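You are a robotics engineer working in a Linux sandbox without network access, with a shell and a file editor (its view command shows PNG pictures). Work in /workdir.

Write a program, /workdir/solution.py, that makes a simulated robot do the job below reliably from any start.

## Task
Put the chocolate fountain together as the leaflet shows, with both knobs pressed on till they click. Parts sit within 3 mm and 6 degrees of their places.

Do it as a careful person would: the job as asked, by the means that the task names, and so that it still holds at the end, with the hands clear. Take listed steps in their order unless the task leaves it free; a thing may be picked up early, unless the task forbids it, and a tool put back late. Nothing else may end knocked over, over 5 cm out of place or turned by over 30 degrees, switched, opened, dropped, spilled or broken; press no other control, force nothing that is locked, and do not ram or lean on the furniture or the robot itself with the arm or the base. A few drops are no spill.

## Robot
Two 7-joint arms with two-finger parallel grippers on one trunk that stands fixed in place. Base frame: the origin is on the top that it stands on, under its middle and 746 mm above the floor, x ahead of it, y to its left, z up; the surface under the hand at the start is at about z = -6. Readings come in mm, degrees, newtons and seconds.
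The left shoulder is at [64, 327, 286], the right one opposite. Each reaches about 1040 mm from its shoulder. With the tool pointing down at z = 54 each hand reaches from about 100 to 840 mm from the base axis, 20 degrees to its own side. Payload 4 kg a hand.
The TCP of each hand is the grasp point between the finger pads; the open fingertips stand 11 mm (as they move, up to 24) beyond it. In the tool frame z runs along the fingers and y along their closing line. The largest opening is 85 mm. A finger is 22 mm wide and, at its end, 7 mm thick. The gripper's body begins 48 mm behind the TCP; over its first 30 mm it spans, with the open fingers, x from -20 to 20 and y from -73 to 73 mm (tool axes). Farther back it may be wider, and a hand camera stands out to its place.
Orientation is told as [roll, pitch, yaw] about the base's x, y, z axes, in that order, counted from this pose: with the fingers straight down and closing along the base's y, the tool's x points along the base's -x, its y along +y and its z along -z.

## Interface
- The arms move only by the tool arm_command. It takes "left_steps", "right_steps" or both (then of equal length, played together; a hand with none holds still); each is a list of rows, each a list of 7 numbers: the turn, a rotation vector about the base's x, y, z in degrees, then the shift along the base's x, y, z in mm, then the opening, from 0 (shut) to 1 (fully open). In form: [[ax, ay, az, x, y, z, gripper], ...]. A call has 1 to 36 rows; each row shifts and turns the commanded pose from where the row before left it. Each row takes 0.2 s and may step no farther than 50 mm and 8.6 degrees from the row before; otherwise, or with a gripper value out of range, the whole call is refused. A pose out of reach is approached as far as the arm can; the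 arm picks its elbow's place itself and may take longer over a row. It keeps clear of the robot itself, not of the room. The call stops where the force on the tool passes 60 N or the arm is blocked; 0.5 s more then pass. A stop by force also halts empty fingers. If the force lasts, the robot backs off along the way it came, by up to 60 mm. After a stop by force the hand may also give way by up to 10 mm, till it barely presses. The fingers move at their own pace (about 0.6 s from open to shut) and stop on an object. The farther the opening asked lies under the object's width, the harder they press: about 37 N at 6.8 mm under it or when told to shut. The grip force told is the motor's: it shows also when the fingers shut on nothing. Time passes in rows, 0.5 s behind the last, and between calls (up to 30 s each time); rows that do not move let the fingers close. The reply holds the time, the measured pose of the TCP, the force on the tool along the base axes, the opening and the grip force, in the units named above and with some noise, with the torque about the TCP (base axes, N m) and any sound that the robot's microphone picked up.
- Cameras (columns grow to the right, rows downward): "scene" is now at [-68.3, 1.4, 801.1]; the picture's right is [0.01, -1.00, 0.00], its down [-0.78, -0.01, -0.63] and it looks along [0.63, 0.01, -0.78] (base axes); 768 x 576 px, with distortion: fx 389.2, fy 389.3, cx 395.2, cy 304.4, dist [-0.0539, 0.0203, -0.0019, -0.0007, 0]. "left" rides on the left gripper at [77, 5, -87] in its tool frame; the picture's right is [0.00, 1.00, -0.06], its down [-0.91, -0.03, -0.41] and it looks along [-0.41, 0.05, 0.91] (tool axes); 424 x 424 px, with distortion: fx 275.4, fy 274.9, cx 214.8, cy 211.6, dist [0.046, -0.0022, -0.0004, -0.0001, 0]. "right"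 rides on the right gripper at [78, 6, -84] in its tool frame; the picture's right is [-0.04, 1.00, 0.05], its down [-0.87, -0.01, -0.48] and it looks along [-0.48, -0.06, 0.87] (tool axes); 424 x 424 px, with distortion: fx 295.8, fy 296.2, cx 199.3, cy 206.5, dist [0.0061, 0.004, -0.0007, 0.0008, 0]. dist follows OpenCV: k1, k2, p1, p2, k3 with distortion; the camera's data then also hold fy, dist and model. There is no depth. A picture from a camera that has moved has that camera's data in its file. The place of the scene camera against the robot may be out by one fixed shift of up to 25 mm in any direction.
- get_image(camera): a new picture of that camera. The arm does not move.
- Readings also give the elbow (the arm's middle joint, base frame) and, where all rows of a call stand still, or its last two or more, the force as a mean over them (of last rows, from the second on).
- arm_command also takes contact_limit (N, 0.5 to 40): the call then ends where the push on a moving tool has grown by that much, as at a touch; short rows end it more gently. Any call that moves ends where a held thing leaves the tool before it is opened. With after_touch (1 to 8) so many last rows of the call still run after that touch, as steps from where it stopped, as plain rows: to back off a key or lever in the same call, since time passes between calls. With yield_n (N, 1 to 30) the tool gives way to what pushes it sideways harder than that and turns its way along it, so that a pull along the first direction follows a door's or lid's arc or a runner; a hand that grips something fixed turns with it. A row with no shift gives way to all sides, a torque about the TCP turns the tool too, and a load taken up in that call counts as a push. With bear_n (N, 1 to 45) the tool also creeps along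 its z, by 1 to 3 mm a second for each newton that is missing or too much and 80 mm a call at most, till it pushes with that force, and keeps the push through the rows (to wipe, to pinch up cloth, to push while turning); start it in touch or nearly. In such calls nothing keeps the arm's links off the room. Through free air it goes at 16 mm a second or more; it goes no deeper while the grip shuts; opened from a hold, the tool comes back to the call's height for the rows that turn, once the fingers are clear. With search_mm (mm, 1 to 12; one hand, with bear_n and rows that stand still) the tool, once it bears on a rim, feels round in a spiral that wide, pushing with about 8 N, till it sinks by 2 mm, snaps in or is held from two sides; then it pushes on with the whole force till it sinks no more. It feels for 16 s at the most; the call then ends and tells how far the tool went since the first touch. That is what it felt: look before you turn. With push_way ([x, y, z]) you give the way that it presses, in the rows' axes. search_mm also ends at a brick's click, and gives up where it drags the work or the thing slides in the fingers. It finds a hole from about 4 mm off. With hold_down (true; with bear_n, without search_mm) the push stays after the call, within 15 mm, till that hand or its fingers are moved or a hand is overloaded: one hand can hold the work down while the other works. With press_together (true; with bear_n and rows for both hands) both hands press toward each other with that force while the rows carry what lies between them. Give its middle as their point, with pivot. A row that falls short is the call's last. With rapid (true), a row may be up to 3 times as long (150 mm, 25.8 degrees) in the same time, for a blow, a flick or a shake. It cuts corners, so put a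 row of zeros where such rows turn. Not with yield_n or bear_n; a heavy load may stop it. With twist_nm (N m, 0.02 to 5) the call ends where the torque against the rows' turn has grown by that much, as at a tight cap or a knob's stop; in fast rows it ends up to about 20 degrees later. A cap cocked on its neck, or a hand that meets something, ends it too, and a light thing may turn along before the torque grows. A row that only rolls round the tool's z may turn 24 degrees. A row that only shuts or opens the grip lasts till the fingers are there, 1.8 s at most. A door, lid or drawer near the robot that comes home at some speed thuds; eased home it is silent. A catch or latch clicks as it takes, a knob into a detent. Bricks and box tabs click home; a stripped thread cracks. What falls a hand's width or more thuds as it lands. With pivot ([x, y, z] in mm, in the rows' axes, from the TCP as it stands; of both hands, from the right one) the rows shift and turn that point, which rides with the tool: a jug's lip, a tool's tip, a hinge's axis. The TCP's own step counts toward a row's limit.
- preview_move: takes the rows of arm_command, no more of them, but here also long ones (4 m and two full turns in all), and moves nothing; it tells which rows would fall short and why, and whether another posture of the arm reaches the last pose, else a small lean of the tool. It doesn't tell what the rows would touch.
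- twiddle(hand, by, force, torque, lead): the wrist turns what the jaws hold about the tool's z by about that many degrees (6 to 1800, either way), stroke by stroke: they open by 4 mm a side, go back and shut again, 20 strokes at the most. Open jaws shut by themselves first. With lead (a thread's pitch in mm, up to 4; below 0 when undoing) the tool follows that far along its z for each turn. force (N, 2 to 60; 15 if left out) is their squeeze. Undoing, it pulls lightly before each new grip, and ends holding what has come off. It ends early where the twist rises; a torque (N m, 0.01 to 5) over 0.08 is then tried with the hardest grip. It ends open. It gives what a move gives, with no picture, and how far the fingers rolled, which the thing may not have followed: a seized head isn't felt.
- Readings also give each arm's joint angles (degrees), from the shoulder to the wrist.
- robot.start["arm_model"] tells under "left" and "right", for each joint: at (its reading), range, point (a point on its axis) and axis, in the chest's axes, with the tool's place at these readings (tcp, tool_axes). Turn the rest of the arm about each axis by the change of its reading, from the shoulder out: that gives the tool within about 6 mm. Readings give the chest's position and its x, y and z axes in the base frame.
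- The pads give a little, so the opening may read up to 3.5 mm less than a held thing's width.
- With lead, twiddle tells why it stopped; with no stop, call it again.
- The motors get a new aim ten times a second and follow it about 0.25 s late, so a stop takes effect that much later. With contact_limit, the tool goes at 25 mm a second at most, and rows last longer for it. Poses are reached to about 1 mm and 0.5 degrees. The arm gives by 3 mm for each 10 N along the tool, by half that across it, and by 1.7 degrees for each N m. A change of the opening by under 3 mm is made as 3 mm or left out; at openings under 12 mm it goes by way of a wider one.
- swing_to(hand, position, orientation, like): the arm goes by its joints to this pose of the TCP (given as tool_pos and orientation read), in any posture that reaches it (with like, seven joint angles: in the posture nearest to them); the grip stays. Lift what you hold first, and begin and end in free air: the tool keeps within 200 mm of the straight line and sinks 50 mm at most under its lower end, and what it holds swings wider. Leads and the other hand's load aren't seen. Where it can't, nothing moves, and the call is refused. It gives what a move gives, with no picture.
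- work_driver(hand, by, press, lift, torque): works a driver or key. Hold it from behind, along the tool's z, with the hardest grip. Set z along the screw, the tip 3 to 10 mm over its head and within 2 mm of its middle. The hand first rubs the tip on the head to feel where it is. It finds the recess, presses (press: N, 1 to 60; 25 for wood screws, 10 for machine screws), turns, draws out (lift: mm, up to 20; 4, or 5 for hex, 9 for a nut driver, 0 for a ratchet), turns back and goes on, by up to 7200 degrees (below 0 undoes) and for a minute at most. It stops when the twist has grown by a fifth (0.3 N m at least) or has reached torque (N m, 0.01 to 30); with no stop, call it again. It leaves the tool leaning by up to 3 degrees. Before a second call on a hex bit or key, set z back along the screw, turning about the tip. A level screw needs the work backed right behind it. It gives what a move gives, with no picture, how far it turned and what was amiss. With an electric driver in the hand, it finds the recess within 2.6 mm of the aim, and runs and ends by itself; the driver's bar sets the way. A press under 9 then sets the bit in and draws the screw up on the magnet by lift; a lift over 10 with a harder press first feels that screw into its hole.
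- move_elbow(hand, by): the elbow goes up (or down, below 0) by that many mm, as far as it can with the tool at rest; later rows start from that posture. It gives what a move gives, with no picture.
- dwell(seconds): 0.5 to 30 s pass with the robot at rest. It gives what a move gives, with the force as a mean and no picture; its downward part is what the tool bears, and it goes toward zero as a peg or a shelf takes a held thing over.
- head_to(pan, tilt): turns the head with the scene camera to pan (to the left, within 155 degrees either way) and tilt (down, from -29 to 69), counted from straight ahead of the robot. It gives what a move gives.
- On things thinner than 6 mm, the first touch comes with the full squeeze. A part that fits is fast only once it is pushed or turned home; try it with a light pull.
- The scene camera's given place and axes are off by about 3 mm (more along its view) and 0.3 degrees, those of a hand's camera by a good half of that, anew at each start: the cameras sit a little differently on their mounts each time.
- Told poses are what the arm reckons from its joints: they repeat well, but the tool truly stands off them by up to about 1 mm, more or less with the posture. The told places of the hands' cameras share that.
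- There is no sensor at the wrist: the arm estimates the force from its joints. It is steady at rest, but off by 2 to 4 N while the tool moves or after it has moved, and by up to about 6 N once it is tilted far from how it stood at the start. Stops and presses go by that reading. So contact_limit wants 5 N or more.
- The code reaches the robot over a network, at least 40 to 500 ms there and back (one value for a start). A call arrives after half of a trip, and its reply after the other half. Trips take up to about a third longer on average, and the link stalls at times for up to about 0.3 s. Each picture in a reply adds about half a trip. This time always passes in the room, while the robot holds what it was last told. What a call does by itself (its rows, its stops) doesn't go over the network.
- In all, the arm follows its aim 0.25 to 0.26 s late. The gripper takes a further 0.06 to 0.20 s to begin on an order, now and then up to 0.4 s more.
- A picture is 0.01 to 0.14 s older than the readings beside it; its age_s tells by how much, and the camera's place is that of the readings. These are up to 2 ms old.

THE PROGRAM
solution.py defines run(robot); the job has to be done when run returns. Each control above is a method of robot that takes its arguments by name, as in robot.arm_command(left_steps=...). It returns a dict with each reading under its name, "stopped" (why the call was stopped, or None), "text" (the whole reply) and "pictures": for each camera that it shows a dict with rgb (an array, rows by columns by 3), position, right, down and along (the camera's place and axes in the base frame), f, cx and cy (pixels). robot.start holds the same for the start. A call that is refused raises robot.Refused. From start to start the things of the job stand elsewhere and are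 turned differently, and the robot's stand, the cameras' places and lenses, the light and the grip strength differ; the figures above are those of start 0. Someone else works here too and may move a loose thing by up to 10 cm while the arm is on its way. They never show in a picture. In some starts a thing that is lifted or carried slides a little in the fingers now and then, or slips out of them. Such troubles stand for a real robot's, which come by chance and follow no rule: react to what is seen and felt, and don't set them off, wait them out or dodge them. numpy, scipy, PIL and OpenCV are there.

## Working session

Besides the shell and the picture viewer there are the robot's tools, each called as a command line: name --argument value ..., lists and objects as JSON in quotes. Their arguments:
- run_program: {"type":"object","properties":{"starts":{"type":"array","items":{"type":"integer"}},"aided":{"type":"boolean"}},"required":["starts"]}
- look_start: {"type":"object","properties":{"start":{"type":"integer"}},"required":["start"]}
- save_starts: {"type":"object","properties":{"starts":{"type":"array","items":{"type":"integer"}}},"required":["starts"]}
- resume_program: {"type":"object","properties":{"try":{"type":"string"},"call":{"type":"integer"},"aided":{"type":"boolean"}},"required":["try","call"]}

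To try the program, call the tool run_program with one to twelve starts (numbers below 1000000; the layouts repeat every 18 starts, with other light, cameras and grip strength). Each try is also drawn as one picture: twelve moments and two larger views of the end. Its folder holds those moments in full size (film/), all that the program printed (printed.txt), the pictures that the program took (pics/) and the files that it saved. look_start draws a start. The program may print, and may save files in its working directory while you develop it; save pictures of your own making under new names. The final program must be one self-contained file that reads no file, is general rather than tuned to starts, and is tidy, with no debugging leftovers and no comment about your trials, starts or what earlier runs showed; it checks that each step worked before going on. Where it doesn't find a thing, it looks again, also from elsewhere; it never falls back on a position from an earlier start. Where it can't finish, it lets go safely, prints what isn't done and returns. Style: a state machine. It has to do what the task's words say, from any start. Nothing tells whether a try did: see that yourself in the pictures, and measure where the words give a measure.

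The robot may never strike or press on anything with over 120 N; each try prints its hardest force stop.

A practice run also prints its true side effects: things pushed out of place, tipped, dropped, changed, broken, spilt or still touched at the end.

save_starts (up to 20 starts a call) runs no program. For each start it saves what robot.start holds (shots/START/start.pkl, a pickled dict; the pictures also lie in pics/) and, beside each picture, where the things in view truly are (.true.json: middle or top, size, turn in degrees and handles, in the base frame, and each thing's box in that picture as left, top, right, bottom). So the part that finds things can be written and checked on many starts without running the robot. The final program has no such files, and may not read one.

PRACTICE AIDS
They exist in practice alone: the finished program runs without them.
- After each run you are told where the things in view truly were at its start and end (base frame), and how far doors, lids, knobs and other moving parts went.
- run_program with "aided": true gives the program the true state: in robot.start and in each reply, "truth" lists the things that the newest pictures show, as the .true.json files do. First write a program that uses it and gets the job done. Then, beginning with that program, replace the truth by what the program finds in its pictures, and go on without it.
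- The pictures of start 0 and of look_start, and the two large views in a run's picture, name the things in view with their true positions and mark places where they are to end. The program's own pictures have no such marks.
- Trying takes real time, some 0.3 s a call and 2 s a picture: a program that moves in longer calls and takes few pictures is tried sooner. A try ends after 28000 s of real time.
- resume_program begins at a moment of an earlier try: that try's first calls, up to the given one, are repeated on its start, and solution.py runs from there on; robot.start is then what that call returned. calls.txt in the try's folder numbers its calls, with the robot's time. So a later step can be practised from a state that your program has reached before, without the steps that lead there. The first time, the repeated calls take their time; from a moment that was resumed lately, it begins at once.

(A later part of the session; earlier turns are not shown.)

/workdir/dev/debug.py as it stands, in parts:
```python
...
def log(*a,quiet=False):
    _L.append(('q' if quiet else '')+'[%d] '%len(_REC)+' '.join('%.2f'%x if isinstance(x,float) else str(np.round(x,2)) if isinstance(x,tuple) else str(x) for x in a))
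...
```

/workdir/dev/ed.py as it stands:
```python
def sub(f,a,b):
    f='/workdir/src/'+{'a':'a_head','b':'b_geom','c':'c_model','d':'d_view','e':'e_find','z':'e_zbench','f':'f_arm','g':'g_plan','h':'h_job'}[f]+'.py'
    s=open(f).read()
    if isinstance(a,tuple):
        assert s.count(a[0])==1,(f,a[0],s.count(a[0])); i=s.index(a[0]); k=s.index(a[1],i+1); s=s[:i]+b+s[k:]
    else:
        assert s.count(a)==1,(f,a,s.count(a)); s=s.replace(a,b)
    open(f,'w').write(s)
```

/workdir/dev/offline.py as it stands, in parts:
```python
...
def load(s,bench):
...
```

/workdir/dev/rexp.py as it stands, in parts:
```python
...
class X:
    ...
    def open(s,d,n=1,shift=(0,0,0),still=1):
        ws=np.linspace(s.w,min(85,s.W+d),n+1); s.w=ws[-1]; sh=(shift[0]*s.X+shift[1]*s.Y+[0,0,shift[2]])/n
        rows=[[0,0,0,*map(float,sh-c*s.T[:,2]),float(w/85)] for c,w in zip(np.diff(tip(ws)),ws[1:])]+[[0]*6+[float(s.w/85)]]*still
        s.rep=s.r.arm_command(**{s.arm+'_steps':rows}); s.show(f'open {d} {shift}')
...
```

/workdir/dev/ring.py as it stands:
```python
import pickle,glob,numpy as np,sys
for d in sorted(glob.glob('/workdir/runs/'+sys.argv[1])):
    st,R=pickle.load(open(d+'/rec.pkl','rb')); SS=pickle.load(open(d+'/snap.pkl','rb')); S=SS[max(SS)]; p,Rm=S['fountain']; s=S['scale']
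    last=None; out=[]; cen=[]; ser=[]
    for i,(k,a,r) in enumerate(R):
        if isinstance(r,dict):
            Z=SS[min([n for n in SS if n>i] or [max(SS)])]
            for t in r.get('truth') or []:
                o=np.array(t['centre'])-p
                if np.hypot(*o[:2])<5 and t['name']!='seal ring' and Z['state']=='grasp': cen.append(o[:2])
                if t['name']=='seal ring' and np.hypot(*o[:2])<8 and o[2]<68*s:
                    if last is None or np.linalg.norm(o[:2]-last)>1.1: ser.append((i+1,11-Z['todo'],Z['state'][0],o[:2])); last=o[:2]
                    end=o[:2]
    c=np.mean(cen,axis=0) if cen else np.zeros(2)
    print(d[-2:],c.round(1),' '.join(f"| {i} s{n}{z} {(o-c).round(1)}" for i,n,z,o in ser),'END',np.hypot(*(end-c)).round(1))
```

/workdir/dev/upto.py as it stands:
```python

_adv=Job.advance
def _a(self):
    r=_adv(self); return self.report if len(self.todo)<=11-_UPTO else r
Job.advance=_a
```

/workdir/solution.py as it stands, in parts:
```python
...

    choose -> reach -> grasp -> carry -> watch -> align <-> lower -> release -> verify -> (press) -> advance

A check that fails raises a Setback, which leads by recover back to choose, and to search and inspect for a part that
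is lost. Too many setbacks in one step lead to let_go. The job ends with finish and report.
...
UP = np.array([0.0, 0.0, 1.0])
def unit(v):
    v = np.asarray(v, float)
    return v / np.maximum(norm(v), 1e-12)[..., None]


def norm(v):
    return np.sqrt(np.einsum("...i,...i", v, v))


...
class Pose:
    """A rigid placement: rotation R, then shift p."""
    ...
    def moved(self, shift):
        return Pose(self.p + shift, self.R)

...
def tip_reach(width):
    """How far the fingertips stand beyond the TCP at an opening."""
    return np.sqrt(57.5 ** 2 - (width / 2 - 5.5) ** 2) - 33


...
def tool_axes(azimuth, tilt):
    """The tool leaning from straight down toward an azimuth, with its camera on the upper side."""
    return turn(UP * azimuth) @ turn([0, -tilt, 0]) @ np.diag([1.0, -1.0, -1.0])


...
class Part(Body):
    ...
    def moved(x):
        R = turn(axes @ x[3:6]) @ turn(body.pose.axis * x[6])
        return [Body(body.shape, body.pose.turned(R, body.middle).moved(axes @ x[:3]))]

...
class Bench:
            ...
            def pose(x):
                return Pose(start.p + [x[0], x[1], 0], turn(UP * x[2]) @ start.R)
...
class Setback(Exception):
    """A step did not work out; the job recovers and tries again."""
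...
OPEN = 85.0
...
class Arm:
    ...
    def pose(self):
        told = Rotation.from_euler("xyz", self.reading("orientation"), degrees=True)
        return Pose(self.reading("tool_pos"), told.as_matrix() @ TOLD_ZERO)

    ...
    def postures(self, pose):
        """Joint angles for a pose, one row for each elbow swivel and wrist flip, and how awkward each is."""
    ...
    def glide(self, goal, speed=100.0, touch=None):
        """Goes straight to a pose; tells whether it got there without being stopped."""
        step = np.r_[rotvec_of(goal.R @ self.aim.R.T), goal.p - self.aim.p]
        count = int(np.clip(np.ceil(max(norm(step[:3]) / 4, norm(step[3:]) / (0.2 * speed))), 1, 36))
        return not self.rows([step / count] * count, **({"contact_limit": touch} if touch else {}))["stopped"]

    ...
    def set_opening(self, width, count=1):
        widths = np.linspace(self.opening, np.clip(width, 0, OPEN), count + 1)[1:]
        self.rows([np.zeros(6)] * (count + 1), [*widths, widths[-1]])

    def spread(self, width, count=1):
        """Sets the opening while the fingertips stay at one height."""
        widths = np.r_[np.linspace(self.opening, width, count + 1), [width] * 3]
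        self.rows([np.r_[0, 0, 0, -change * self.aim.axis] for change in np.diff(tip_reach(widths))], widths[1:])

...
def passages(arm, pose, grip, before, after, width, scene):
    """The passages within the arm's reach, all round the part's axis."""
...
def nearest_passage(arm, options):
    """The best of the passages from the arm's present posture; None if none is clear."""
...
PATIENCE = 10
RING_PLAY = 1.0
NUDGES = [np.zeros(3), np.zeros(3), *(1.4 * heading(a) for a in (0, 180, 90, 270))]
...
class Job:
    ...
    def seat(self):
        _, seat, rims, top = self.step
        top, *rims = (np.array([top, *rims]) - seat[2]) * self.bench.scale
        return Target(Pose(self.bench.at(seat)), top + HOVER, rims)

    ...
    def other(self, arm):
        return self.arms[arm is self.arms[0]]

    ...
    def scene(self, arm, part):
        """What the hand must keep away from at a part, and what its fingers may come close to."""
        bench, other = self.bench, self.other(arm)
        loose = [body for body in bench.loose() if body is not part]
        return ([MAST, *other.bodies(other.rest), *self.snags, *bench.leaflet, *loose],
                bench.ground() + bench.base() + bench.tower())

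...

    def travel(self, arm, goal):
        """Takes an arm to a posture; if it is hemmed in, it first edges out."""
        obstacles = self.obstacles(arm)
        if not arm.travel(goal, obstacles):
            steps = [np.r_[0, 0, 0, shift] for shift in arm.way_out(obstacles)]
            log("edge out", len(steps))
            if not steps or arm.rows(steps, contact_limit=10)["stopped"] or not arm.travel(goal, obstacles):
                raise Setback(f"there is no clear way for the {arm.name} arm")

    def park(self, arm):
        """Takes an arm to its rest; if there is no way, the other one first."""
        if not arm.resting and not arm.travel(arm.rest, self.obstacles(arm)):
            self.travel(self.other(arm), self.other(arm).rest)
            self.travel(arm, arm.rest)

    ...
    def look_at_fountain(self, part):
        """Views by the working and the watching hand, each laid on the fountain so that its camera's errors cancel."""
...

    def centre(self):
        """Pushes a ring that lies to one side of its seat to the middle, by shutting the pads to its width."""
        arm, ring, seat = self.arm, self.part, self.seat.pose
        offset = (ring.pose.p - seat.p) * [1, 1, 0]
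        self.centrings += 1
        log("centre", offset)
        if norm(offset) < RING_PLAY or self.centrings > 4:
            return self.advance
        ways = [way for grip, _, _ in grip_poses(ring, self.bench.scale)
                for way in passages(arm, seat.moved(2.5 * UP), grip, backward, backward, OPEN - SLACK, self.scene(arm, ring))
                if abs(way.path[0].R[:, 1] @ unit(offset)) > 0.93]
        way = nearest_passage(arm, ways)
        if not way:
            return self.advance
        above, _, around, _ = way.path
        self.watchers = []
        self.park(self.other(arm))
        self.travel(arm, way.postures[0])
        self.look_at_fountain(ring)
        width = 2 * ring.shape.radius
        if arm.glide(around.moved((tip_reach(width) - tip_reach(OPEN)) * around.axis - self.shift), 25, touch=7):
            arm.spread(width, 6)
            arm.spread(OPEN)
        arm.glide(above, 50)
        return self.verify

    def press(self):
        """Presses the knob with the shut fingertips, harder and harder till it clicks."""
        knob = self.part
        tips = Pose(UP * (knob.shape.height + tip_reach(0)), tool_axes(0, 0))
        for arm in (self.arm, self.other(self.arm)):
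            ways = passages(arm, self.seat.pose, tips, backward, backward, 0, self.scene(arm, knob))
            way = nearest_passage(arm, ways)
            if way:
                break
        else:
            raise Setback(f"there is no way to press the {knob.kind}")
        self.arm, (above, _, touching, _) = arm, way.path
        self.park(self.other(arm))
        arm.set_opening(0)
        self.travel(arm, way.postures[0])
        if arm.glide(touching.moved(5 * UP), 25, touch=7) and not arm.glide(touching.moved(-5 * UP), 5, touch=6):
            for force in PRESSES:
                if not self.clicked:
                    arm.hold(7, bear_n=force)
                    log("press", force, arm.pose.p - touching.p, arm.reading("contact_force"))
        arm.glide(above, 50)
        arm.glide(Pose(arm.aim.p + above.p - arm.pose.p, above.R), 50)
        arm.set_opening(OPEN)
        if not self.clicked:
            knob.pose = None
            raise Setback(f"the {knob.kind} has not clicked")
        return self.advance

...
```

run_program --starts '[141,125,110,122,99,105]' --aided true

```text
start 141: the program ran to its end; ended at 217 s after 84 calls; force stops 0; side effects: none; picture: runs/049_start141/film.png
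truly, at the start (base frame, mm): seal ring middle [688.0, 214.0, 12.0]; auger middle [505.0, 228.0, 87.0], turned -25.0 degrees; tower tube middle [818.0, 275.0, 15.0], turned 90.0 degrees; large fountain tier middle [520.0, -251.0, 27.0], turned -106.0 degrees; tower tube middle [600.0, 216.0, 39.0], turned 6.0 degrees; medium fountain tier middle [663.0, -403.0, 27.0], turned 31.0 degrees; tower tube middle [612.0, 296.0, 39.0], turned 162.0 degrees; small fountain tier middle [686.0, -278.0, 27.0], turned -138.0 degrees; fountain crown middle [415.0, -282.0, 22.0], turned -127.0 degrees; heat knob middle [497.0, 349.0, 17.0], turned -162.0 degrees; motor knob middle [692.0, -133.0, 17.0], turned 1.0 degrees; chocolate fountain leaflet middle [319.0, 8.0, 120.0], turned 84.0 degrees; chocolate fountain base middle [564.0, -11.0, 54.0], turned 83.0 degrees; fountain work board middle [580.0, -40.0, 10.0], turned 83.0 degrees
truly, at the end (base frame, mm): seal ring middle [560.0, -48.0, 72.0]; auger middle [505.0, 228.0, 87.0], turned -25.0 degrees; tower tube middle [818.0, 275.0, 15.0], turned 90.0 degrees; large fountain tier middle [520.0, -251.0, 27.0], turned -106.0 degrees; tower tube middle [600.0, 216.0, 39.0], turned 6.0 degrees; medium fountain tier middle [663.0, -403.0, 27.0], turned 31.0 degrees; tower tube middle [612.0, 296.0, 39.0], turned 162.0 degrees; small fountain tier middle [686.0, -278.0, 27.0], turned -138.0 degrees; fountain crown middle [415.0, -282.0, 22.0], turned -127.0 degrees; heat knob middle [497.0, 349.0, 17.0], turned -162.0 degrees; motor knob middle [692.0, -133.0, 17.0], turned 1.0 degrees; chocolate fountain base middle [564.0, -11.0, 54.0], turned 83.0 degrees; fountain work board middle [580.0, -40.0, 10.0], turned 83.0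 degrees; chocolate fountain leaflet middle [319.0, 8.0, 120.0], turned 84.0 degrees
Not done: auger, tube, large tier, tube, medium tier, tube, small tier, crown, heat knob, motor knob (None).

start 125: the program ran to its end; ended at 308 s after 114 calls; force stops 0; side effects: none; picture: runs/049_start125/film.png
truly, at the start (base frame, mm): seal ring middle [559.0, 146.0, 8.0]; auger middle [520.0, 81.0, 79.0], turned -89.0 degrees; tower tube middle [600.0, 246.0, 34.0], turned 146.0 degrees; large fountain tier middle [543.0, -358.0, 22.0], turned 20.0 degrees; tower tube middle [802.0, 46.0, 10.0], turned -85.0 degrees; medium fountain tier middle [729.0, -420.0, 22.0], turned -156.0 degrees; tower tube middle [522.0, 283.0, 34.0], turned -157.0 degrees; small fountain tier middle [707.0, -285.0, 22.0], turned -39.0 degrees; fountain crown middle [559.0, -529.0, 4.0], turned 8.0 degrees; motor knob middle [608.0, 300.0, 0.0], turned -98.0 degrees; chocolate fountain leaflet middle [301.0, -93.0, 117.0], turned 94.0 degrees; chocolate fountain base middle [585.0, -85.0, 48.0], turned 89.0 degrees; fountain work board middle [603.0, -112.0, 6.0], turned 89.0 degrees
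truly, at the end (base frame, mm): seal ring middle [585.0, -119.0, 64.0]; auger middle [520.0, 81.0, 79.0], turned -89.0 degrees; tower tube middle [600.0, 246.0, 34.0], turned 146.0 degrees; large fountain tier middle [543.0, -358.0, 22.0], turned 20.0 degrees; tower tube middle [802.0, 46.0, 10.0], turned -85.0 degrees; medium fountain tier middle [729.0, -420.0, 22.0], turned -156.0 degrees; tower tube middle [522.0, 283.0, 34.0], turned -157.0 degrees; small fountain tier middle [707.0, -285.0, 22.0], turned -39.0 degrees; fountain crown middle [559.0, -529.0, 4.0], turned 8.0 degrees; heat knob middle [716.0, -133.0, 13.0], turned 72.0 degrees; motor knob middle [608.0, 300.0, 0.0], turned -98.0 degrees; chocolate fountain base middle [585.0, -85.0, 48.0], turned 89.0 degrees; fountain work board middle [603.0, -112.0, 6.0], turned 89.0 degrees; chocolate fountain leaflet middle [301.0, -93.0, 117.0], turned 94.0 degrees
Not done: auger, tube, large tier, tube, medium tier, tube, small tier, crown, heat knob, motor knob (None).

start 110: the program ran to its end; ended at 216 s after 88 calls; force stops 0; side effects: none; picture: runs/049_start110/film.png
truly, at the start (base frame, mm): seal ring middle [683.0, 378.0, 9.0]; auger middle [431.0, 199.0, 84.0], turned -170.0 degrees; tower tube middle [690.0, 97.0, 36.0], turned -100.0 degrees; large fountain tier middle [473.0, -247.0, 25.0], turned -52.0 degrees; tower tube middle [428.0, 345.0, 36.0], turned 89.0 degrees; medium fountain tier middle [650.0, -342.0, 25.0], turned -122.0 degrees; tower tube middle [596.0, 250.0, 36.0], turned -177.0 degrees; small fountain tier middle [721.0, -205.0, 20.0], turned -153.0 degrees; fountain crown middle [432.0, -407.0, 19.0], turned 99.0 degrees; heat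 knob middle [491.0, 316.0, 15.0], turned -28.0 degrees; motor knob middle [612.0, 395.0, 15.0], turned -133.0 degrees; chocolate fountain leaflet middle [257.0, -18.0, 125.0], turned 86.0 degrees; chocolate fountain base middle [529.0, 12.0, 51.0], turned 90.0 degrees; fountain work board middle [549.0, -15.0, 7.0], turned 90.0 degrees
truly, at the end (base frame, mm): seal ring middle [530.0, -25.0, 69.0]; auger middle [431.0, 199.0, 84.0], turned -170.0 degrees; tower tube middle [690.0, 97.0, 36.0], turned -100.0 degrees; large fountain tier middle [473.0, -247.0, 25.0], turned -52.0 degrees; tower tube middle [428.0, 345.0, 36.0], turned 89.0 degrees; medium fountain tier middle [650.0, -342.0, 25.0], turned -122.0 degrees; tower tube middle [596.0, 250.0, 36.0], turned -177.0 degrees; small fountain tier middle [721.0, -205.0, 20.0], turned -153.0 degrees; fountain crown middle [432.0, -407.0, 19.0], turned 99.0 degrees; heat knob middle [491.0, 316.0, 15.0], turned -28.0 degrees; motor knob middle [612.0, 395.0, 15.0], turned -133.0 degrees; chocolate fountain base middle [529.0, 12.0, 51.0], turned 90.0 degrees; fountain work board middle [549.0, -15.0, 7.0], turned 90.0 degrees; chocolate fountain leaflet middle [257.0, -18.0, 125.0], turned 86.0 degrees
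Not done: auger, tube, large tier, tube, medium tier, tube, small tier, crown, heat knob, motor knob (None).

start 122: the program ran to its end; ended at 283 s after 102 calls; force stops 0; side effects: none; picture: runs/049_start122/film.png
truly, at the start (base frame, mm): seal ring middle [780.0, 9.0, 7.0]; auger middle [566.0, 162.0, 81.0], turned 139.0 degrees; tower tube middle [679.0, -105.0, 34.0], turned 178.0 degrees; large fountain tier middle [343.0, -154.0, 23.0], turned -35.0 degrees; tower tube middle [702.0, 306.0, 34.0], turned 36.0 degrees; medium fountain tier middle [347.0, -414.0, 23.0], turned -160.0 degrees; tower tube middle [730.0, 236.0, 34.0], turned -14.0 degrees; small fountain tier middle [577.0, -275.0, 19.0], turned -106.0 degrees; fountain crown middle [428.0, -295.0, 18.0], turned 62.0 degrees; heat knob middle [822.0, 140.0, 13.0], turned 124.0 degrees; motor knob middle [545.0, 171.0, 13.0], turned 19.0 degrees; chocolate fountain leaflet middle [341.0, 165.0, 128.0], turned 58.0 degrees; chocolate fountain base middle [532.0, -37.0, 49.0], turned 52.0 degrees; fountain work board middle [531.0, -69.0, 6.0], turned 52.0 degrees
truly, at the end (base frame, mm): seal ring middle [510.0, -66.0, 66.0]; auger middle [566.0, 162.0, 81.0], turned 139.0 degrees; tower tube middle [679.0, -105.0, 34.0], turned 178.0 degrees; large fountain tier middle [343.0, -154.0, 23.0], turned -35.0 degrees; tower tube middle [702.0, 306.0, 34.0], turned 36.0 degrees; medium fountain tier middle [347.0, -414.0, 23.0], turned -160.0 degrees; tower tube middle [730.0, 236.0, 34.0], turned -14.0 degrees; small fountain tier middle [577.0, -275.0, 19.0], turned -106.0 degrees; fountain crown middle [428.0, -295.0, 18.0], turned 62.0 degrees; heat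 knob middle [822.0, 140.0, 13.0], turned 124.0 degrees; motor knob middle [545.0, 171.0, 13.0], turned 19.0 degrees; chocolate fountain base middle [532.0, -37.0, 49.0], turned 52.0 degrees; fountain work board middle [531.0, -69.0, 6.0], turned 52.0 degrees; chocolate fountain leaflet middle [341.0, 165.0, 128.0], turned 58.0 degrees
Not done: auger, tube, large tier, tube, medium tier, tube, small tier, crown, heat knob, motor knob (None).

start 99: the program ran to its end; ended at 249 s after 106 calls; force stops 0; side effects: none; picture: runs/049_start99/film.png
truly, at the start (base frame, mm): seal ring middle [634.0, 400.0, 15.0]; auger middle [470.0, 228.0, 89.0], turned 89.0 degrees; tower tube middle [674.0, 280.0, 42.0], turned -82.0 degrees; large fountain tier middle [427.0, -233.0, 30.0], turned 31.0 degrees; tower tube middle [717.0, 391.0, 42.0], turned 92.0 degrees; medium fountain tier middle [597.0, -372.0, 30.0], turned 128.0 degrees; tower tube middle [690.0, 72.0, 42.0], turned 65.0 degrees; small fountain tier middle [660.0, -232.0, 30.0], turned -32.0 degrees; fountain crown middle [557.0, -161.0, 25.0], turned -39.0 degrees; heat knob middle [573.0, 338.0, 20.0], turned 24.0 degrees; motor knob middle [598.0, 296.0, 20.0], turned -48.0 degrees; chocolate fountain leaflet middle [239.0, -35.0, 124.0], turned 87.0 degrees; chocolate fountain base middle [528.0, 41.0, 57.0], turned 83.0 degrees; fountain work board middle [544.0, 12.0, 13.0], turned 83.0 degrees
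truly, at the end (base frame, mm): seal ring middle [523.0, 4.0, 74.0]; auger middle [470.0, 228.0, 89.0], turned 89.0 degrees; tower tube middle [674.0, 280.0, 42.0], turned -82.0 degrees; large fountain tier middle [427.0, -233.0, 30.0], turned 31.0 degrees; tower tube middle [717.0, 391.0, 42.0], turned 92.0 degrees; medium fountain tier middle [597.0, -372.0, 30.0], turned 128.0 degrees; small fountain tier middle [660.0, -232.0, 30.0], turned -32.0 degrees; fountain crown middle [557.0, -161.0, 25.0], turned -39.0 degrees; heat knob middle [573.0, 338.0, 20.0], turned 24.0 degrees; motor knob middle [598.0, 296.0, 20.0], turned -48.0 degrees; chocolate fountain base middle [528.0, 41.0, 57.0], turned 83.0 degrees; fountain work board middle [544.0, 12.0, 13.0], turned 83.0 degrees; chocolate fountain leaflet middle [239.0, -35.0, 124.0], turned 87.0 degrees
Not done: auger, tube, large tier, tube, medium tier, tube, small tier, crown, heat knob, motor knob (None).

start 105: the program ran to its end; ended at 279 s after 114 calls; force stops 0; side effects: none; picture: runs/049_start105/film.png
truly, at the start (base frame, mm): seal ring middle [688.0, 214.0, 12.0]; auger middle [505.0, 228.0, 87.0], turned -25.0 degrees; tower tube middle [818.0, 275.0, 15.0], turned 90.0 degrees; large fountain tier middle [520.0, -251.0, 27.0], turned -106.0 degrees; tower tube middle [600.0, 216.0, 39.0], turned 6.0 degrees; medium fountain tier middle [663.0, -403.0, 27.0], turned 31.0 degrees; tower tube middle [612.0, 297.0, 39.0], turned 162.0 degrees; small fountain tier middle [687.0, -277.0, 27.0], turned -138.0 degrees; fountain crown middle [415.0, -282.0, 22.0], turned -127.0 degrees; heat knob middle [497.0, 350.0, 17.0], turned -162.0 degrees; motor knob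 middle [692.0, -133.0, 17.0], turned 1.0 degrees; chocolate fountain leaflet middle [319.0, 9.0, 120.0], turned 84.0 degrees; chocolate fountain base middle [564.0, -10.0, 54.0], turned 83.0 degrees; fountain work board middle [580.0, -40.0, 10.0], turned 83.0 degrees
truly, at the end (base frame, mm): seal ring middle [560.0, -47.0, 72.0]; auger middle [505.0, 228.0, 87.0], turned -25.0 degrees; tower tube middle [818.0, 275.0, 15.0], turned 90.0 degrees; large fountain tier middle [520.0, -251.0, 27.0], turned -106.0 degrees; tower tube middle [600.0, 216.0, 39.0], turned 6.0 degrees; medium fountain tier middle [663.0, -403.0, 27.0], turned 31.0 degrees; tower tube middle [612.0, 297.0, 39.0], turned 162.0 degrees; small fountain tier middle [687.0, -277.0, 27.0], turned -138.0 degrees; fountain crown middle [415.0, -282.0, 22.0], turned -127.0 degrees; heat knob middle [497.0, 350.0, 17.0], turned -162.0 degrees; chocolate fountain base middle [564.0, -10.0, 54.0], turned 83.0 degrees; fountain work board middle [580.0, -40.0, 10.0], turned 83.0 degrees; chocolate fountain leaflet middle [319.0, 9.0, 120.0], turned 84.0 degrees
Not done: auger, tube, large tier, tube, medium tier, tube, small tier, crown, heat knob, motor knob (None).
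```

```bash
cd /workdir; cat > dev/ring4.py <<'PY'
import pickle,glob,numpy as np,sys,re
from scipy.spatial.transform import Rotation
def tip(w): return np.sqrt(57.5**2-(w/2-5.5)**2)-33
V='-v' in sys.argv
for d in sorted(sum([glob.glob('/workdir/runs/'+a) for a in sys.argv[1:]],[])):
    st,R=pickle.load(open(d+'/rec.pkl','rb')); SS=pickle.load(open(d+'/snap.pkl','rb')); S=SS[max(SS)]; p,Rm=S['fountain']; s=S['scale']
    print(d[14:],p.round(2).tolist(),round(s,3))
    L={}
    for l in open(d+'/log.txt'):
        m=re.match(r'\[(\d+)\] (centre|over seal|SETBACK|   STOP|   HEARD|== plan seal|touch|held ring)',l)
        if m: L.setdefault(int(m[1]),[]).append(l.strip())
    for n,(k,a,r) in enumerate(R):
        Z=SS[min([i for i in SS if i>n] or [max(SS)])]
        if Z['todo']<11: break
        arm=Z['arm']
        if V and isinstance(r,dict) and k=='arm_command':
            T=Rotation.from_euler('xyz',r[arm+'_orientation'],degrees=True).as_matrix()@np.diag([-1,1,-1]); Y=T[:,1]; X=np.cross(Y,[0,0,-1])
            w=r[arm+'_gripper_width']; q=np.array(r[arm+'_tool_pos'])-p+tip(w)*T[:,2]; o=''
            for t in r.get('truth') or []:
                if 'ring' in t['name']:
                    c=np.array(t['centre'])-p; o=f"ring({c@X:.1f},{c@Y:.1f},{c[2]-63.25*s:.0f})"
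            if np.hypot(*q[:2])<25 and q[2]-60*s<12: print(f"    {n+1} tilt{np.degrees(np.arccos(-T[2,2])):.0f} w{w-46*s:+.1f} tip({q@X:.1f},{q@Y:.1f},{q[2]-60*s:.1f}) F{r[arm+'_contact_force'][2]}",o)
        for l in L.get(n+1,[]):
            if V or 'centre' in l or 'SETB' in l or 'STOP' in l or 'HEARD' in l: print('  ',l[:120])
PY
python3 dev/ring4.py '049*' -v
```

```text
049_start105 [559.58, -46.91, 8.49] 0.991
   [46] == plan seal ring left [688. 215.  12.] tilt 0 az -20 cost 0.13 0.54 cpu 0.15 clock 126.00
   [65] held ring 1.00 0.75
   [69] held ring 1.00 -0.25
    76 tilt0 w-3.1 tip(0.2,0.7,3.5) F2.2 ring(1.1,0.6,1)
    77 tilt0 w-3.1 tip(0.2,0.8,2.9) F3.5 ring(1.1,0.6,1)
    78 tilt0 w+39.6 tip(0.0,0.4,2.0) F0.7 ring(0.3,-0.2,1)
   [82] over seal ring 2 [0.65 0.66 0.25 0.66] [0.66 0.79 0.26] 0.44
   [82] centre [0.66 0.79 0.  ]
    89 tilt0 w+39.6 tip(-5.1,0.1,4.4) F1.4 ring(0.3,-0.2,1)
    90 tilt0 w+0.5 tip(-4.9,-0.2,4.8) F0.4 ring(0.3,-0.3,1)
    91 tilt0 w+39.6 tip(-5.2,-0.2,4.0) F0.8 ring(0.3,-0.3,1)
   [93] over seal ring 1 [0.63 0.59 0.33 0.61] [ 0.62  0.81 -0.09] 1.19
   [93] centre [ 0.62  0.81 -0.  ]
    96 tilt0 w+39.6 tip(-4.9,-0.4,4.6) F1.6 ring(0.3,-0.3,1)
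    97 tilt0 w+0.5 tip(-4.9,-0.1,4.3) F0.2 ring(0.3,-0.3,1)
    98 tilt0 w+39.6 tip(-5.2,0.0,4.4) F1.5 ring(0.3,-0.3,1)
   [100] over seal ring 1 [0.66 0.59 0.25 0.63] [ 0.63  0.85 -0.08] 1.07
   [100] centre [ 0.63  0.85 -0.  ]
    103 tilt0 w+39.6 tip(-5.2,0.1,3.7) F0.7 ring(0.3,-0.3,1)
    104 tilt0 w+0.5 tip(-4.9,-0.5,4.3) F0.2 ring(0.3,-0.3,1)
    105 tilt0 w+39.1 tip(-4.9,-0.5,3.7) F1.5 ring(0.3,-0.2,1)
   [107] over seal ring 1 [0.62 0.46 0.29 0.62] [ 0.61  0.81 -0.1 ] 1.49
   [107] centre [ 0.61  0.81 -0.  ]
    110 tilt0 w+39.1 tip(-5.4,0.1,4.2) F1.6 ring(0.3,-0.2,1)
    111 tilt0 w+0.5 tip(-5.0,-0.4,4.3) F-0.2 ring(0.3,-0.3,1)
    112 tilt0 w+39.1 tip(-5.1,0.3,4.5) F-0.8 ring(0.3,-0.3,1)
   [114] over seal ring 1 [0.62 0.46 0.27 0.61] [ 0.6   0.81 -0.1 ] 1.63
   [114] centre [ 0.6   0.81 -0.  ]
049_start110 [529.59, -24.02, 5.97] 0.993
   [53] == plan seal ring left [683. 379.   9.] tilt 0 az -10 cost 0.13 0.58 cpu 0.14 clock 132.50
   [71] held ring 1.00 0.25
   [75] held ring 1.00 -0.50
    82 tilt0 w-3.3 tip(0.7,-0.2,3.9) F0.1 ring(1.8,1.0,0)
    83 tilt0 w-3.3 tip(0.1,-0.2,3.4) F0.0 ring(1.0,0.3,0)
    84 tilt0 w+39.5 tip(-0.5,-0.3,2.3) F-1.6 ring(1.0,0.3,0)
   [88] over seal ring 2 [0.74 0.74 0.23 0.74] [ 0.79 -0.02  0.34] 0.55
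   [88] centre [ 0.79 -0.02  0.  ]
049_start122 [509.76, -64.25, 5.09] 0.957
   [51] == plan seal ring right [778.  11.   5.] tilt 30 az 28 cost 0.71 3.32 cpu 0.25 clock 144.10
   [73] held ring 1.00 -2.75
   [77] held ring 1.00 0.25
    84 tilt30 w-3.7 tip(5.7,-0.3,9.5) F2.8 ring(-0.7,-0.6,0)
    85 tilt30 w-3.7 tip(5.6,-0.1,8.6) F3.3 ring(-0.7,-0.6,0)
    86 tilt30 w+41.1 tip(5.0,0.1,8.3) F1.4 ring(-1.3,-1.0,0)
   [90] over seal ring 2 [0.7  0.7  0.41 0.7 ] [ 0.72 -0.84  0.71] 1.59
   [90] centre [ 0.72 -0.84  0.  ]
    98 tilt10 w+41.1 tip(-4.7,0.5,5.0) F2.4 ring(-1.4,1.1,0)
    99 tilt10 w-0.0 tip(-5.3,0.1,4.7) F0.2 ring(-1.4,1.1,0)
    100 tilt10 w+41.1 tip(-4.9,0.1,5.7) F0.9 ring(-1.4,1.1,0)
   [102] over seal ring 1 [0.67 0.6  0.2  0.61] [ 0.15 -0.87  0.13] 1.53
   [102] centre [ 0.15 -0.87  0.  ]
049_start125 [583.93, -121.01, 5.34] 0.938
   [53] == plan seal ring left [559. 146.   8.] tilt 0 az 100 cost 0.33 1.26 cpu 0.90 clock 160.70
   [72] held ring 1.00 1.50
   [76] held ring 1.00 -0.25
    81 tilt0 w-4.2 tip(1.3,0.2,11.4) F0.0 ring(1.2,0.9,8)
    82 tilt0 w-4.2 tip(1.3,0.3,11.5) F0.1 ring(1.2,0.9,8)
    83 tilt0 w-4.2 tip(1.5,0.3,3.3) F1.8 ring(1.2,0.8,0)
    84 tilt0 w-4.2 tip(1.6,0.6,2.6) F1.8 ring(1.2,0.9,-1)
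    85 tilt0 w+41.9 tip(1.2,-0.4,2.2) F-0.1 ring(0.4,1.9,-1)
   [89] over seal ring 2 [0.68 0.68 0.2  0.68] [ 1.56 -0.06  0.05] 1.09
   [89] centre [ 1.56 -0.06  0.  ]
    96 tilt0 w+41.9 tip(5.2,0.3,3.0) F0.8 ring(0.4,1.9,-1)
    97 tilt0 w+1.0 tip(5.7,-0.6,3.0) F-1.5 ring(1.2,0.7,-1)
    98 tilt0 w+41.9 tip(5.2,0.3,2.9) F-0.3 ring(1.2,0.9,-1)
   [100] over seal ring 1 [0.63 0.63 0.18 0.62] [1.27 0.4  0.78] 1.69
   [100] centre [1.27 0.4  0.  ]
    103 tilt0 w+41.9 tip(5.0,0.1,3.0) F0.9 ring(1.0,1.0,-1)
    104 tilt0 w+0.3 tip(5.0,0.1,2.8) F-1.3 ring(1.0,1.1,-1)
    105 tilt0 w+41.9 tip(5.4,-0.2,2.6) F1.0 ring(1.0,1.0,-1)
   [107] over seal ring 1 [0.61 0.62 0.2  0.62] [1.14 0.67 0.74] 1.84
   [107] centre [1.14 0.67 0.  ]
    110 tilt0 w+41.9 tip(5.5,0.0,3.2) F1.9 ring(0.8,1.1,-1)
    111 tilt0 w+0.3 tip(4.7,0.0,3.5) F-1.0 ring(1.8,1.4,-1)
    112 tilt0 w+41.6 tip(5.5,0.5,2.8) F1.4 ring(1.8,1.4,-1)
   [114] over seal ring 1 [0.62 0.62 0.15 0.62] [ 0.75  0.62 -0.61] 2.10
   [114] centre [ 0.75  0.62 -0.  ]
049_start141 [559.81, -47.21, 8.5] 0.993
   [46] == plan seal ring left [689. 214.  12.] tilt 0 az 130 cost 0.13 0.54 cpu 0.12 clock 128.60
   [67] held ring 1.00 -1.75
   [71] held ring 1.00 0.25
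    78 tilt0 w-3.5 tip(-2.1,0.6,5.3) F2.2 ring(-0.8,0.2,1)
    79 tilt0 w-3.5 tip(-2.2,0.1,4.4) F4.3 ring(-0.8,0.0,1)
    80 tilt0 w+39.4 tip(-1.5,0.3,2.4) F1.3 ring(-0.8,-0.1,1)
   [84] over seal ring 2 [0.64 0.64 0.22 0.64] [0.31 0.06 0.49] 0.33
   [84] centre [0.31 0.06 0.  ]
049_start99 [523.0, 4.94, 11.23] 0.985
   [50] == plan seal ring left [633. 400.  14.] tilt 0 az 20 cost 0.13 0.61 cpu 0.15 clock 125.00
   [70] held ring 1.00 1.00
   [74] held ring 1.00 0.25
    81 tilt0 w-4.0 tip(1.1,0.5,3.6) F2.2 ring(2.2,0.3,1)
    82 tilt0 w-4.0 tip(1.2,0.6,2.9) F3.7 ring(2.2,0.3,0)
    83 tilt0 w+39.7 tip(1.4,-0.1,2.6) F-0.9 ring(-0.0,0.1,0)
   [87] over seal ring 2 [0.68 0.67 0.26 0.68] [-0.72  0.8   0.31] 1.30
   [87] centre [-0.72  0.8   0.  ]
    95 tilt0 w+39.7 tip(5.1,0.2,4.4) F-0.7 ring(0.0,0.1,0)
    96 tilt0 w+0.2 tip(5.1,0.2,5.1) F0.6 ring(0.0,0.1,0)
    97 tilt0 w+39.7 tip(5.0,-0.2,4.7) F1.0 ring(0.0,0.1,0)
   [99] over seal ring 1 [0.63 0.54 0.17 0.61] [-1.01  0.61 -0.03] 1.56
   [99] centre [-1.01  0.61 -0.  ]
    102 tilt0 w+39.7 tip(4.7,0.1,4.5) F1.6 ring(0.0,0.1,0)
    103 tilt0 w-0.2 tip(5.0,-0.5,4.3) F0.4 ring(0.0,-0.1,0)
    104 tilt0 w+39.7 tip(4.9,-0.1,4.0) F1.8 ring(-0.6,0.7,0)
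   [106] over seal ring 1 [0.58 0.53 0.16 0.56] [-0.4  -0.55 -0.06] 1.73
   [106] centre [-0.4  -0.55 -0.  ]
```

```bash
cd /workdir && python3 - <<'PY'
exec(open('/workdir/dev/ed.py').read())
sub('h',('''    def centre(self):''','''        if arm.glide(touching.moved(5 * UP)'''),'''    def centre(self):
        """Pushes a ring that lies to one side of its seat to the middle, by shutting the pads to its own width."""
        ring, width = self.part, 2 * self.part.shape.radius
        offset = (ring.pose.p - self.seat.pose.p) * [1, 1, 0]
        log("centre", offset)
        way = (norm(offset) > RING_PLAY and self.centrings < 3
               and self.way_down(3, width, lambda passage: abs(passage.pose.R[:, 1] @ unit(offset)) > 0.95))
        if not way:
            return self.advance
        arm, (above, _, around, _) = way.arm, way.path
        self.arm, self.watchers, self.shift, self.centrings = arm, [], np.zeros(3), self.centrings + 1
        self.park(self.other(arm))
        self.travel(arm, way.postures[0])
        self.look_at_fountain(ring)
        if arm.glide(around.moved((tip_reach(OPEN) - tip_reach(width)) * UP - self.shift), 25, touch=7):
            arm.spread(width, 6)
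            arm.spread(OPEN)
        arm.glide(above, 50)
        return self.verify

    def press(self):
        """Presses the knob with the shut fingertips, harder and harder till it clicks."""
        knob = self.part
        way = self.way_down(knob.shape.height, 0)
        if not way:
            raise Setback(f"there is no way to press the {knob.kind}")
        self.arm = arm = way.arm
        above, _, touching, _ = way.path
        self.park(self.other(arm))
        arm.set_opening(0)
        self.travel(arm, way.postures[0])
''')
sub('h','''    def travel(self, arm, goal):''','''    def way_down(self, height, width, suits=None):
        """A suitable passage that takes either hand's fingertips straight down to a height over the seat, or None."""
        tips = Pose(UP * (height + tip_reach(width)), tool_axes(0, 0))
        for arm in (self.arm, self.other(self.arm)):
            ways = passages(arm, self.seat.pose, tips, backward, backward, width, self.scene(arm, self.part))
            way = nearest_passage(arm, filter(suits, ways))
            if way:
                return way
        return None

    def travel(self, arm, goal):''')
sub('h','RING_PLAY = 1.0','RING_PLAY = 1.3')
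sub('a','''    choose -> reach -> grasp -> carry -> watch -> align <-> lower -> release -> verify -> (press) -> advance

A check''','''    choose -> reach -> grasp -> carry -> watch -> align <-> lower -> release -> verify -> advance

with centre before advance for the seal ring, and press for a knob.

A check''')
PY
(cat src/*.py dev/debug.py dev/upto.py; echo "_UPTO=4") > solution.py; python3 -c "import solution"
```

```text
(no output)
```

run_program --starts '[141,125,85,91,98,100]' --aided true

```text
start 141: the program ran to its end; ended at 415 s after 186 calls; force stops 0; side effects: none; picture: runs/050_start141/film.png
truly, at the start (base frame, mm): seal ring middle [688.0, 214.0, 12.0]; auger middle [505.0, 228.0, 87.0], turned -25.0 degrees; tower tube middle [818.0, 275.0, 15.0], turned 90.0 degrees; large fountain tier middle [520.0, -251.0, 27.0], turned -106.0 degrees; tower tube middle [600.0, 216.0, 39.0], turned 6.0 degrees; medium fountain tier middle [663.0, -403.0, 27.0], turned 31.0 degrees; tower tube middle [612.0, 296.0, 39.0], turned 162.0 degrees; small fountain tier middle [686.0, -278.0, 27.0], turned -138.0 degrees; fountain crown middle [415.0, -282.0, 22.0], turned -127.0 degrees; heat knob middle [497.0, 349.0, 17.0], turned -162.0 degrees; motor knob middle [692.0, -133.0, 17.0], turned 1.0 degrees; chocolate fountain leaflet middle [319.0, 8.0, 120.0], turned 84.0 degrees; chocolate fountain base middle [564.0, -11.0, 54.0], turned 83.0 degrees; fountain work board middle [580.0, -40.0, 10.0], turned 83.0 degrees
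truly, at the end (base frame, mm): auger middle [560.0, -48.0, 163.0], turned -53.0 degrees; tower tube middle [818.0, 275.0, 15.0], turned 90.0 degrees; large fountain tier middle [559.0, -47.0, 110.0], turned -106.0 degrees; tower tube middle [600.0, 216.0, 39.0], turned 6.0 degrees; medium fountain tier middle [663.0, -403.0, 27.0], turned 31.0 degrees; tower tube middle [559.0, -47.0, 106.0], turned 143.0 degrees; small fountain tier middle [686.0, -278.0, 27.0], turned -138.0 degrees; fountain crown middle [415.0, -282.0, 22.0], turned -127.0 degrees; heat knob middle [497.0, 349.0, 17.0], turned -162.0 degrees; motor knob middle [692.0, -133.0, 17.0], turned 1.0 degrees; chocolate fountain base middle [564.0, -11.0, 54.0], turned 83.0 degrees; fountain work board middle [580.0, -40.0, 10.0], turned 83.0 degrees; chocolate fountain leaflet middle [319.0, 8.0, 120.0], turned 84.0 degrees
Not done: tube, medium tier, tube, small tier, crown, heat knob, motor knob (None).

start 125: the program ran to its end; ended at 452 s after 199 calls; force stops 0; side effects: none; picture: runs/050_start125/film.png
truly, at the start (base frame, mm): seal ring middle [559.0, 146.0, 8.0]; auger middle [520.0, 81.0, 79.0], turned -89.0 degrees; tower tube middle [600.0, 246.0, 34.0], turned 146.0 degrees; large fountain tier middle [543.0, -358.0, 22.0], turned 20.0 degrees; tower tube middle [802.0, 46.0, 10.0], turned -85.0 degrees; medium fountain tier middle [729.0, -420.0, 22.0], turned -156.0 degrees; tower tube middle [522.0, 283.0, 34.0], turned -157.0 degrees; small fountain tier middle [707.0, -285.0, 22.0], turned -39.0 degrees; fountain crown middle [559.0, -529.0, 4.0], turned 8.0 degrees; motor knob middle [608.0, 300.0, 0.0], turned -98.0 degrees; chocolate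 fountain leaflet middle [301.0, -93.0, 117.0], turned 94.0 degrees; chocolate fountain base middle [585.0, -85.0, 48.0], turned 89.0 degrees; fountain work board middle [603.0, -112.0, 6.0], turned 89.0 degrees
truly, at the end (base frame, mm): auger middle [584.0, -121.0, 150.0], turned -110.0 degrees; tower tube middle [584.0, -121.0, 97.0], turned 136.0 degrees; large fountain tier middle [584.0, -120.0, 100.0], turned 30.0 degrees; tower tube middle [802.0, 46.0, 10.0], turned -85.0 degrees; medium fountain tier middle [729.0, -420.0, 22.0], turned -156.0 degrees; tower tube middle [522.0, 283.0, 34.0], turned -157.0 degrees; small fountain tier middle [707.0, -285.0, 22.0], turned -39.0 degrees; fountain crown middle [559.0, -529.0, 4.0], turned 8.0 degrees; heat knob middle [716.0, -133.0, 13.0], turned 72.0 degrees; motor knob middle [608.0, 300.0, 0.0], turned -98.0 degrees; chocolate fountain base middle [585.0, -85.0, 48.0], turned 89.0 degrees; fountain work board middle [603.0, -112.0, 6.0], turned 89.0 degrees; chocolate fountain leaflet middle [301.0, -93.0, 117.0], turned 94.0 degrees
Not done: tube, medium tier, tube, small tier, crown, heat knob, motor knob (None).

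start 85: the program ran to its end; ended at 466 s after 222 calls; force stops 0; side effects: none; picture: runs/050_start85/film.png
truly, at the start (base frame, mm): seal ring middle [708.0, 244.0, 10.0]; auger middle [492.0, 142.0, 80.0], turned 1.0 degrees; tower tube middle [615.0, 250.0, 35.0], turned -93.0 degrees; large fountain tier middle [552.0, -239.0, 24.0], turned -24.0 degrees; tower tube middle [610.0, 346.0, 35.0], turned -39.0 degrees; medium fountain tier middle [733.0, -351.0, 24.0], turned -176.0 degrees; tower tube middle [673.0, 346.0, 35.0], turned -144.0 degrees; small fountain tier middle [751.0, -224.0, 24.0], turned -161.0 degrees; fountain crown middle [565.0, -377.0, 19.0], turned -112.0 degrees; heat knob middle [541.0, 319.0, 15.0], turned 129.0 degrees; motor knob middle [574.0, 283.0, 15.0], turned -54.0 degrees; chocolate fountain leaflet middle [302.0, 10.0, 121.0], turned 97.0 degrees; chocolate fountain base middle [589.0, -20.0, 49.0], turned 93.0 degrees; fountain work board middle [609.0, -44.0, 7.0], turned 93.0 degrees
truly, at the end (base frame, mm): auger middle [591.0, -54.0, 151.0], turned -24.0 degrees; tower tube middle [591.0, -54.0, 98.0], turned -134.0 degrees; large fountain tier middle [591.0, -54.0, 102.0], turned -36.0 degrees; tower tube middle [610.0, 346.0, 35.0], turned -39.0 degrees; medium fountain tier middle [733.0, -351.0, 24.0], turned -176.0 degrees; tower tube middle [673.0, 346.0, 35.0], turned -144.0 degrees; small fountain tier middle [751.0, -224.0, 24.0], turned -161.0 degrees; fountain crown middle [565.0, -377.0, 19.0], turned -112.0 degrees; heat knob middle [541.0, 319.0, 15.0], turned 129.0 degrees; motor knob middle [574.0, 283.0, 15.0], turned -54.0 degrees; chocolate fountain base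 middle [589.0, -20.0, 49.0], turned 93.0 degrees; fountain work board middle [609.0, -44.0, 7.0], turned 93.0 degrees; chocolate fountain leaflet middle [302.0, 10.0, 121.0], turned 97.0 degrees
Not done: tube, medium tier, tube, small tier, crown, heat knob, motor knob (the part has left the right hand).

start 91: the program ran to its end; ended at 430 s after 185 calls; force stops 0; side effects: none; picture: runs/050_start91/film.png
truly, at the start (base frame, mm): seal ring middle [600.0, 251.0, 8.0]; auger middle [479.0, 111.0, 82.0], turned 85.0 degrees; tower tube middle [711.0, 34.0, 35.0], turned 64.0 degrees; large fountain tier middle [485.0, -364.0, 23.0], turned -148.0 degrees; tower tube middle [761.0, -106.0, 11.0], turned -90.0 degrees; medium fountain tier middle [663.0, -444.0, 23.0], turned -46.0 degrees; tower tube middle [390.0, 169.0, 11.0], turned -98.0 degrees; small fountain tier middle [701.0, -236.0, 23.0], turned -119.0 degrees; fountain crown middle [488.0, -485.0, 18.0], turned -8.0 degrees; heat knob middle [711.0, 200.0, 14.0], turned -20.0 degrees; motor knob middle [696.0, 256.0, 14.0], turned 87.0 degrees; chocolate fountain base middle [546.0, -107.0, 50.0], turned 87.0 degrees; chocolate fountain leaflet middle [267.0, -161.0, 120.0], turned 89.0 degrees; fountain work board middle [564.0, -134.0, 6.0], turned 87.0 degrees
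truly, at the end (base frame, mm): auger middle [544.0, -143.0, 156.0], turned 58.0 degrees; tower tube middle [545.0, -143.0, 100.0], turned 54.0 degrees; large fountain tier middle [545.0, -143.0, 104.0], turned -157.0 degrees; tower tube middle [761.0, -106.0, 11.0], turned -90.0 degrees; medium fountain tier middle [663.0, -444.0, 23.0], turned -46.0 degrees; tower tube middle [390.0, 169.0, 11.0], turned -98.0 degrees; small fountain tier middle [701.0, -236.0, 23.0], turned -119.0 degrees; fountain crown middle [488.0, -485.0, 18.0], turned -8.0 degrees; heat knob middle [711.0, 200.0, 14.0], turned -20.0 degrees; motor knob middle [696.0, 256.0, 14.0], turned 87.0 degrees; chocolate fountain base middle [546.0, -107.0, 50.0], turned 87.0 degrees; fountain work board middle [564.0, -134.0, 6.0], turned 87.0 degrees; chocolate fountain leaflet middle [267.0, -161.0, 120.0], turned 89.0 degrees
Not done: tube, medium tier, tube, small tier, crown, heat knob, motor knob (None).

start 98: the program ran to its end; ended at 477 s after 192 calls; force stops 0; side effects: none; picture: runs/050_start98/film.png
truly, at the start (base frame, mm): seal ring middle [605.0, 397.0, 16.0]; auger middle [422.0, 257.0, 89.0], turned 70.0 degrees; tower tube middle [515.0, 277.0, 42.0], turned -77.0 degrees; large fountain tier middle [520.0, -178.0, 31.0], turned 105.0 degrees; tower tube middle [546.0, 333.0, 42.0], turned 83.0 degrees; medium fountain tier middle [710.0, -277.0, 31.0], turned 134.0 degrees; tower tube middle [408.0, 322.0, 42.0], turned -30.0 degrees; small fountain tier middle [682.0, -125.0, 31.0], turned 18.0 degrees; fountain crown middle [430.0, -330.0, 26.0], turned -177.0 degrees; heat knob middle [658.0, 100.0, 21.0], turned 99.0 degrees; motor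 knob middle [412.0, 393.0, 21.0], turned 101.0 degrees; chocolate fountain leaflet middle [254.0, -29.0, 130.0], turned 87.0 degrees; chocolate fountain base middle [531.0, 59.0, 57.0], turned 93.0 degrees; fountain work board middle [552.0, 34.0, 13.0], turned 93.0 degrees
truly, at the end (base frame, mm): auger middle [533.0, 24.0, 162.0], turned 43.0 degrees; tower tube middle [515.0, 277.0, 42.0], turned -77.0 degrees; large fountain tier middle [533.0, 24.0, 111.0], turned 105.0 degrees; tower tube middle [534.0, 23.0, 107.0], turned 63.0 degrees; medium fountain tier middle [710.0, -277.0, 31.0], turned 134.0 degrees; tower tube middle [408.0, 321.0, 42.0], turned -30.0 degrees; small fountain tier middle [682.0, -125.0, 31.0], turned 18.0 degrees; fountain crown middle [430.0, -330.0, 26.0], turned -177.0 degrees; heat knob middle [658.0, 100.0, 21.0], turned 99.0 degrees; motor knob middle [412.0, 393.0, 21.0], turned 101.0 degrees; chocolate fountain base middle [531.0, 59.0, 57.0], turned 93.0 degrees; fountain work board middle [552.0, 34.0, 13.0], turned 93.0 degrees; chocolate fountain leaflet middle [254.0, -29.0, 130.0], turned 87.0 degrees
Not done: tube, medium tier, tube, small tier, crown, heat knob, motor knob (None).

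start 100: the program ran to its end; ended at 531 s after 246 calls; force stops 0; side effects: none; picture: runs/050_start100/film.png
truly, at the start (base frame, mm): seal ring middle [553.0, 242.0, 13.0]; auger middle [445.0, 132.0, 85.0], turned 150.0 degrees; tower tube middle [448.0, 226.0, 39.0], turned 55.0 degrees; large fountain tier middle [472.0, -315.0, 28.0], turned 112.0 degrees; tower tube middle [612.0, 144.0, 39.0], turned -70.0 degrees; medium fountain tier middle [610.0, -486.0, 28.0], turned 54.0 degrees; tower tube middle [669.0, 187.0, 39.0], turned -63.0 degrees; small fountain tier middle [666.0, -305.0, 28.0], turned 152.0 degrees; fountain crown middle [410.0, -473.0, 22.0], turned 28.0 degrees; heat knob middle [697.0, 262.0, 18.0], turned -98.0 degrees; motor knob middle [645.0, 270.0, 18.0], turned -98.0 degrees; chocolate fountain base middle [533.0, -82.0, 53.0], turned 87.0 degrees; chocolate fountain leaflet middle [271.0, -182.0, 126.0], turned 85.0 degrees; fountain work board middle [551.0, -109.0, 10.0], turned 87.0 degrees
truly, at the end (base frame, mm): auger middle [531.0, -117.0, 158.0], turned 126.0 degrees; tower tube middle [448.0, 226.0, 39.0], turned 55.0 degrees; large fountain tier middle [531.0, -117.0, 107.0], turned 102.0 degrees; tower tube middle [612.0, 144.0, 39.0], turned -70.0 degrees; medium fountain tier middle [610.0, -486.0, 28.0], turned 54.0 degrees; tower tube middle [532.0, -117.0, 103.0], turned -83.0 degrees; small fountain tier middle [666.0, -305.0, 28.0], turned 152.0 degrees; fountain crown middle [410.0, -473.0, 22.0], turned 28.0 degrees; heat knob middle [697.0, 262.0, 18.0], turned -98.0 degrees; motor knob middle [645.0, 270.0, 18.0], turned -98.0 degrees; chocolate fountain base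 middle [533.0, -82.0, 53.0], turned 87.0 degrees; fountain work board middle [551.0, -109.0, 10.0], turned 87.0 degrees; chocolate fountain leaflet middle [271.0, -182.0, 126.0], turned 85.0 degrees
Not done: tube, medium tier, tube, small tier, crown, heat knob, motor knob (the part has left the right hand).
```

```bash
cd /workdir; python3 dev/ring4.py '050*'; python3 dev/ring.py '050*'
```

```text
050_start100 [531.75, -117.07, 9.49] 0.961
   [65] SETBACK in release the seal ring had to be set aside
   [104] centre [-1.87  0.02  0.  ]
   [116] centre [-0.45 -0.68 -0.  ]
050_start125 [583.89, -121.67, 4.65] 0.94
   [86] centre [ 1.    1.31 -0.  ]
   [97] centre [-0.12  0.98 -0.  ]
050_start141 [559.57, -47.29, 8.59] 0.993
   [83] centre [0.87 0.18 0.  ]
050_start85 [590.54, -54.05, 6.76] 0.932
   [80] centre [-0.18 -0.97  0.  ]
050_start91 [544.04, -143.21, 5.22] 0.971
   [84] centre [0.91 0.85 0.  ]
050_start98 [533.86, 22.53, 12.36] 0.962
   [82] centre [0.29 1.99 0.  ]
   [90] centre [ 0.76  0.65 -0.  ]
00 [-0.8 -0.2] | 98 s0v [1.  0.3] | 100 s0v [-2.   0.3] | 241 s3v [-3.  -0.7] END 3.1
25 [0.4 0.7] | 80 s0v [-0.3  1. ] | 81 s0v [0.7 0. ] | 82 s0v [0.7 2. ] | 95 s0v [-0.3  1. ] | 162 s2v [-2.3  0. ] | 193 s3v [-1.3  2. ] END 2.4
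41 [-0.2 -0.7] | 76 s0v [0.6 1. ] | 78 s0v [-0.4  0. ] | 79 s0v [0.6 1. ] | 151 s2v [2.6 1. ] | 178 s3v [ 2.6 -1. ] END 2.8
85 [ 0.5 -0.1] | 74 s0v [ 1.  -1.8] | 152 s2v [ 0.  -2.8] END 2.8
91 [0.3 0.2] | 78 s0v [ 1.7 -2. ] | 80 s0v [0.7 1. ] END 1.2
98 [-0.6  0.9] | 76 s0v [-0.3 -0.4] | 78 s0v [0.7 1.6] END 1.6
```

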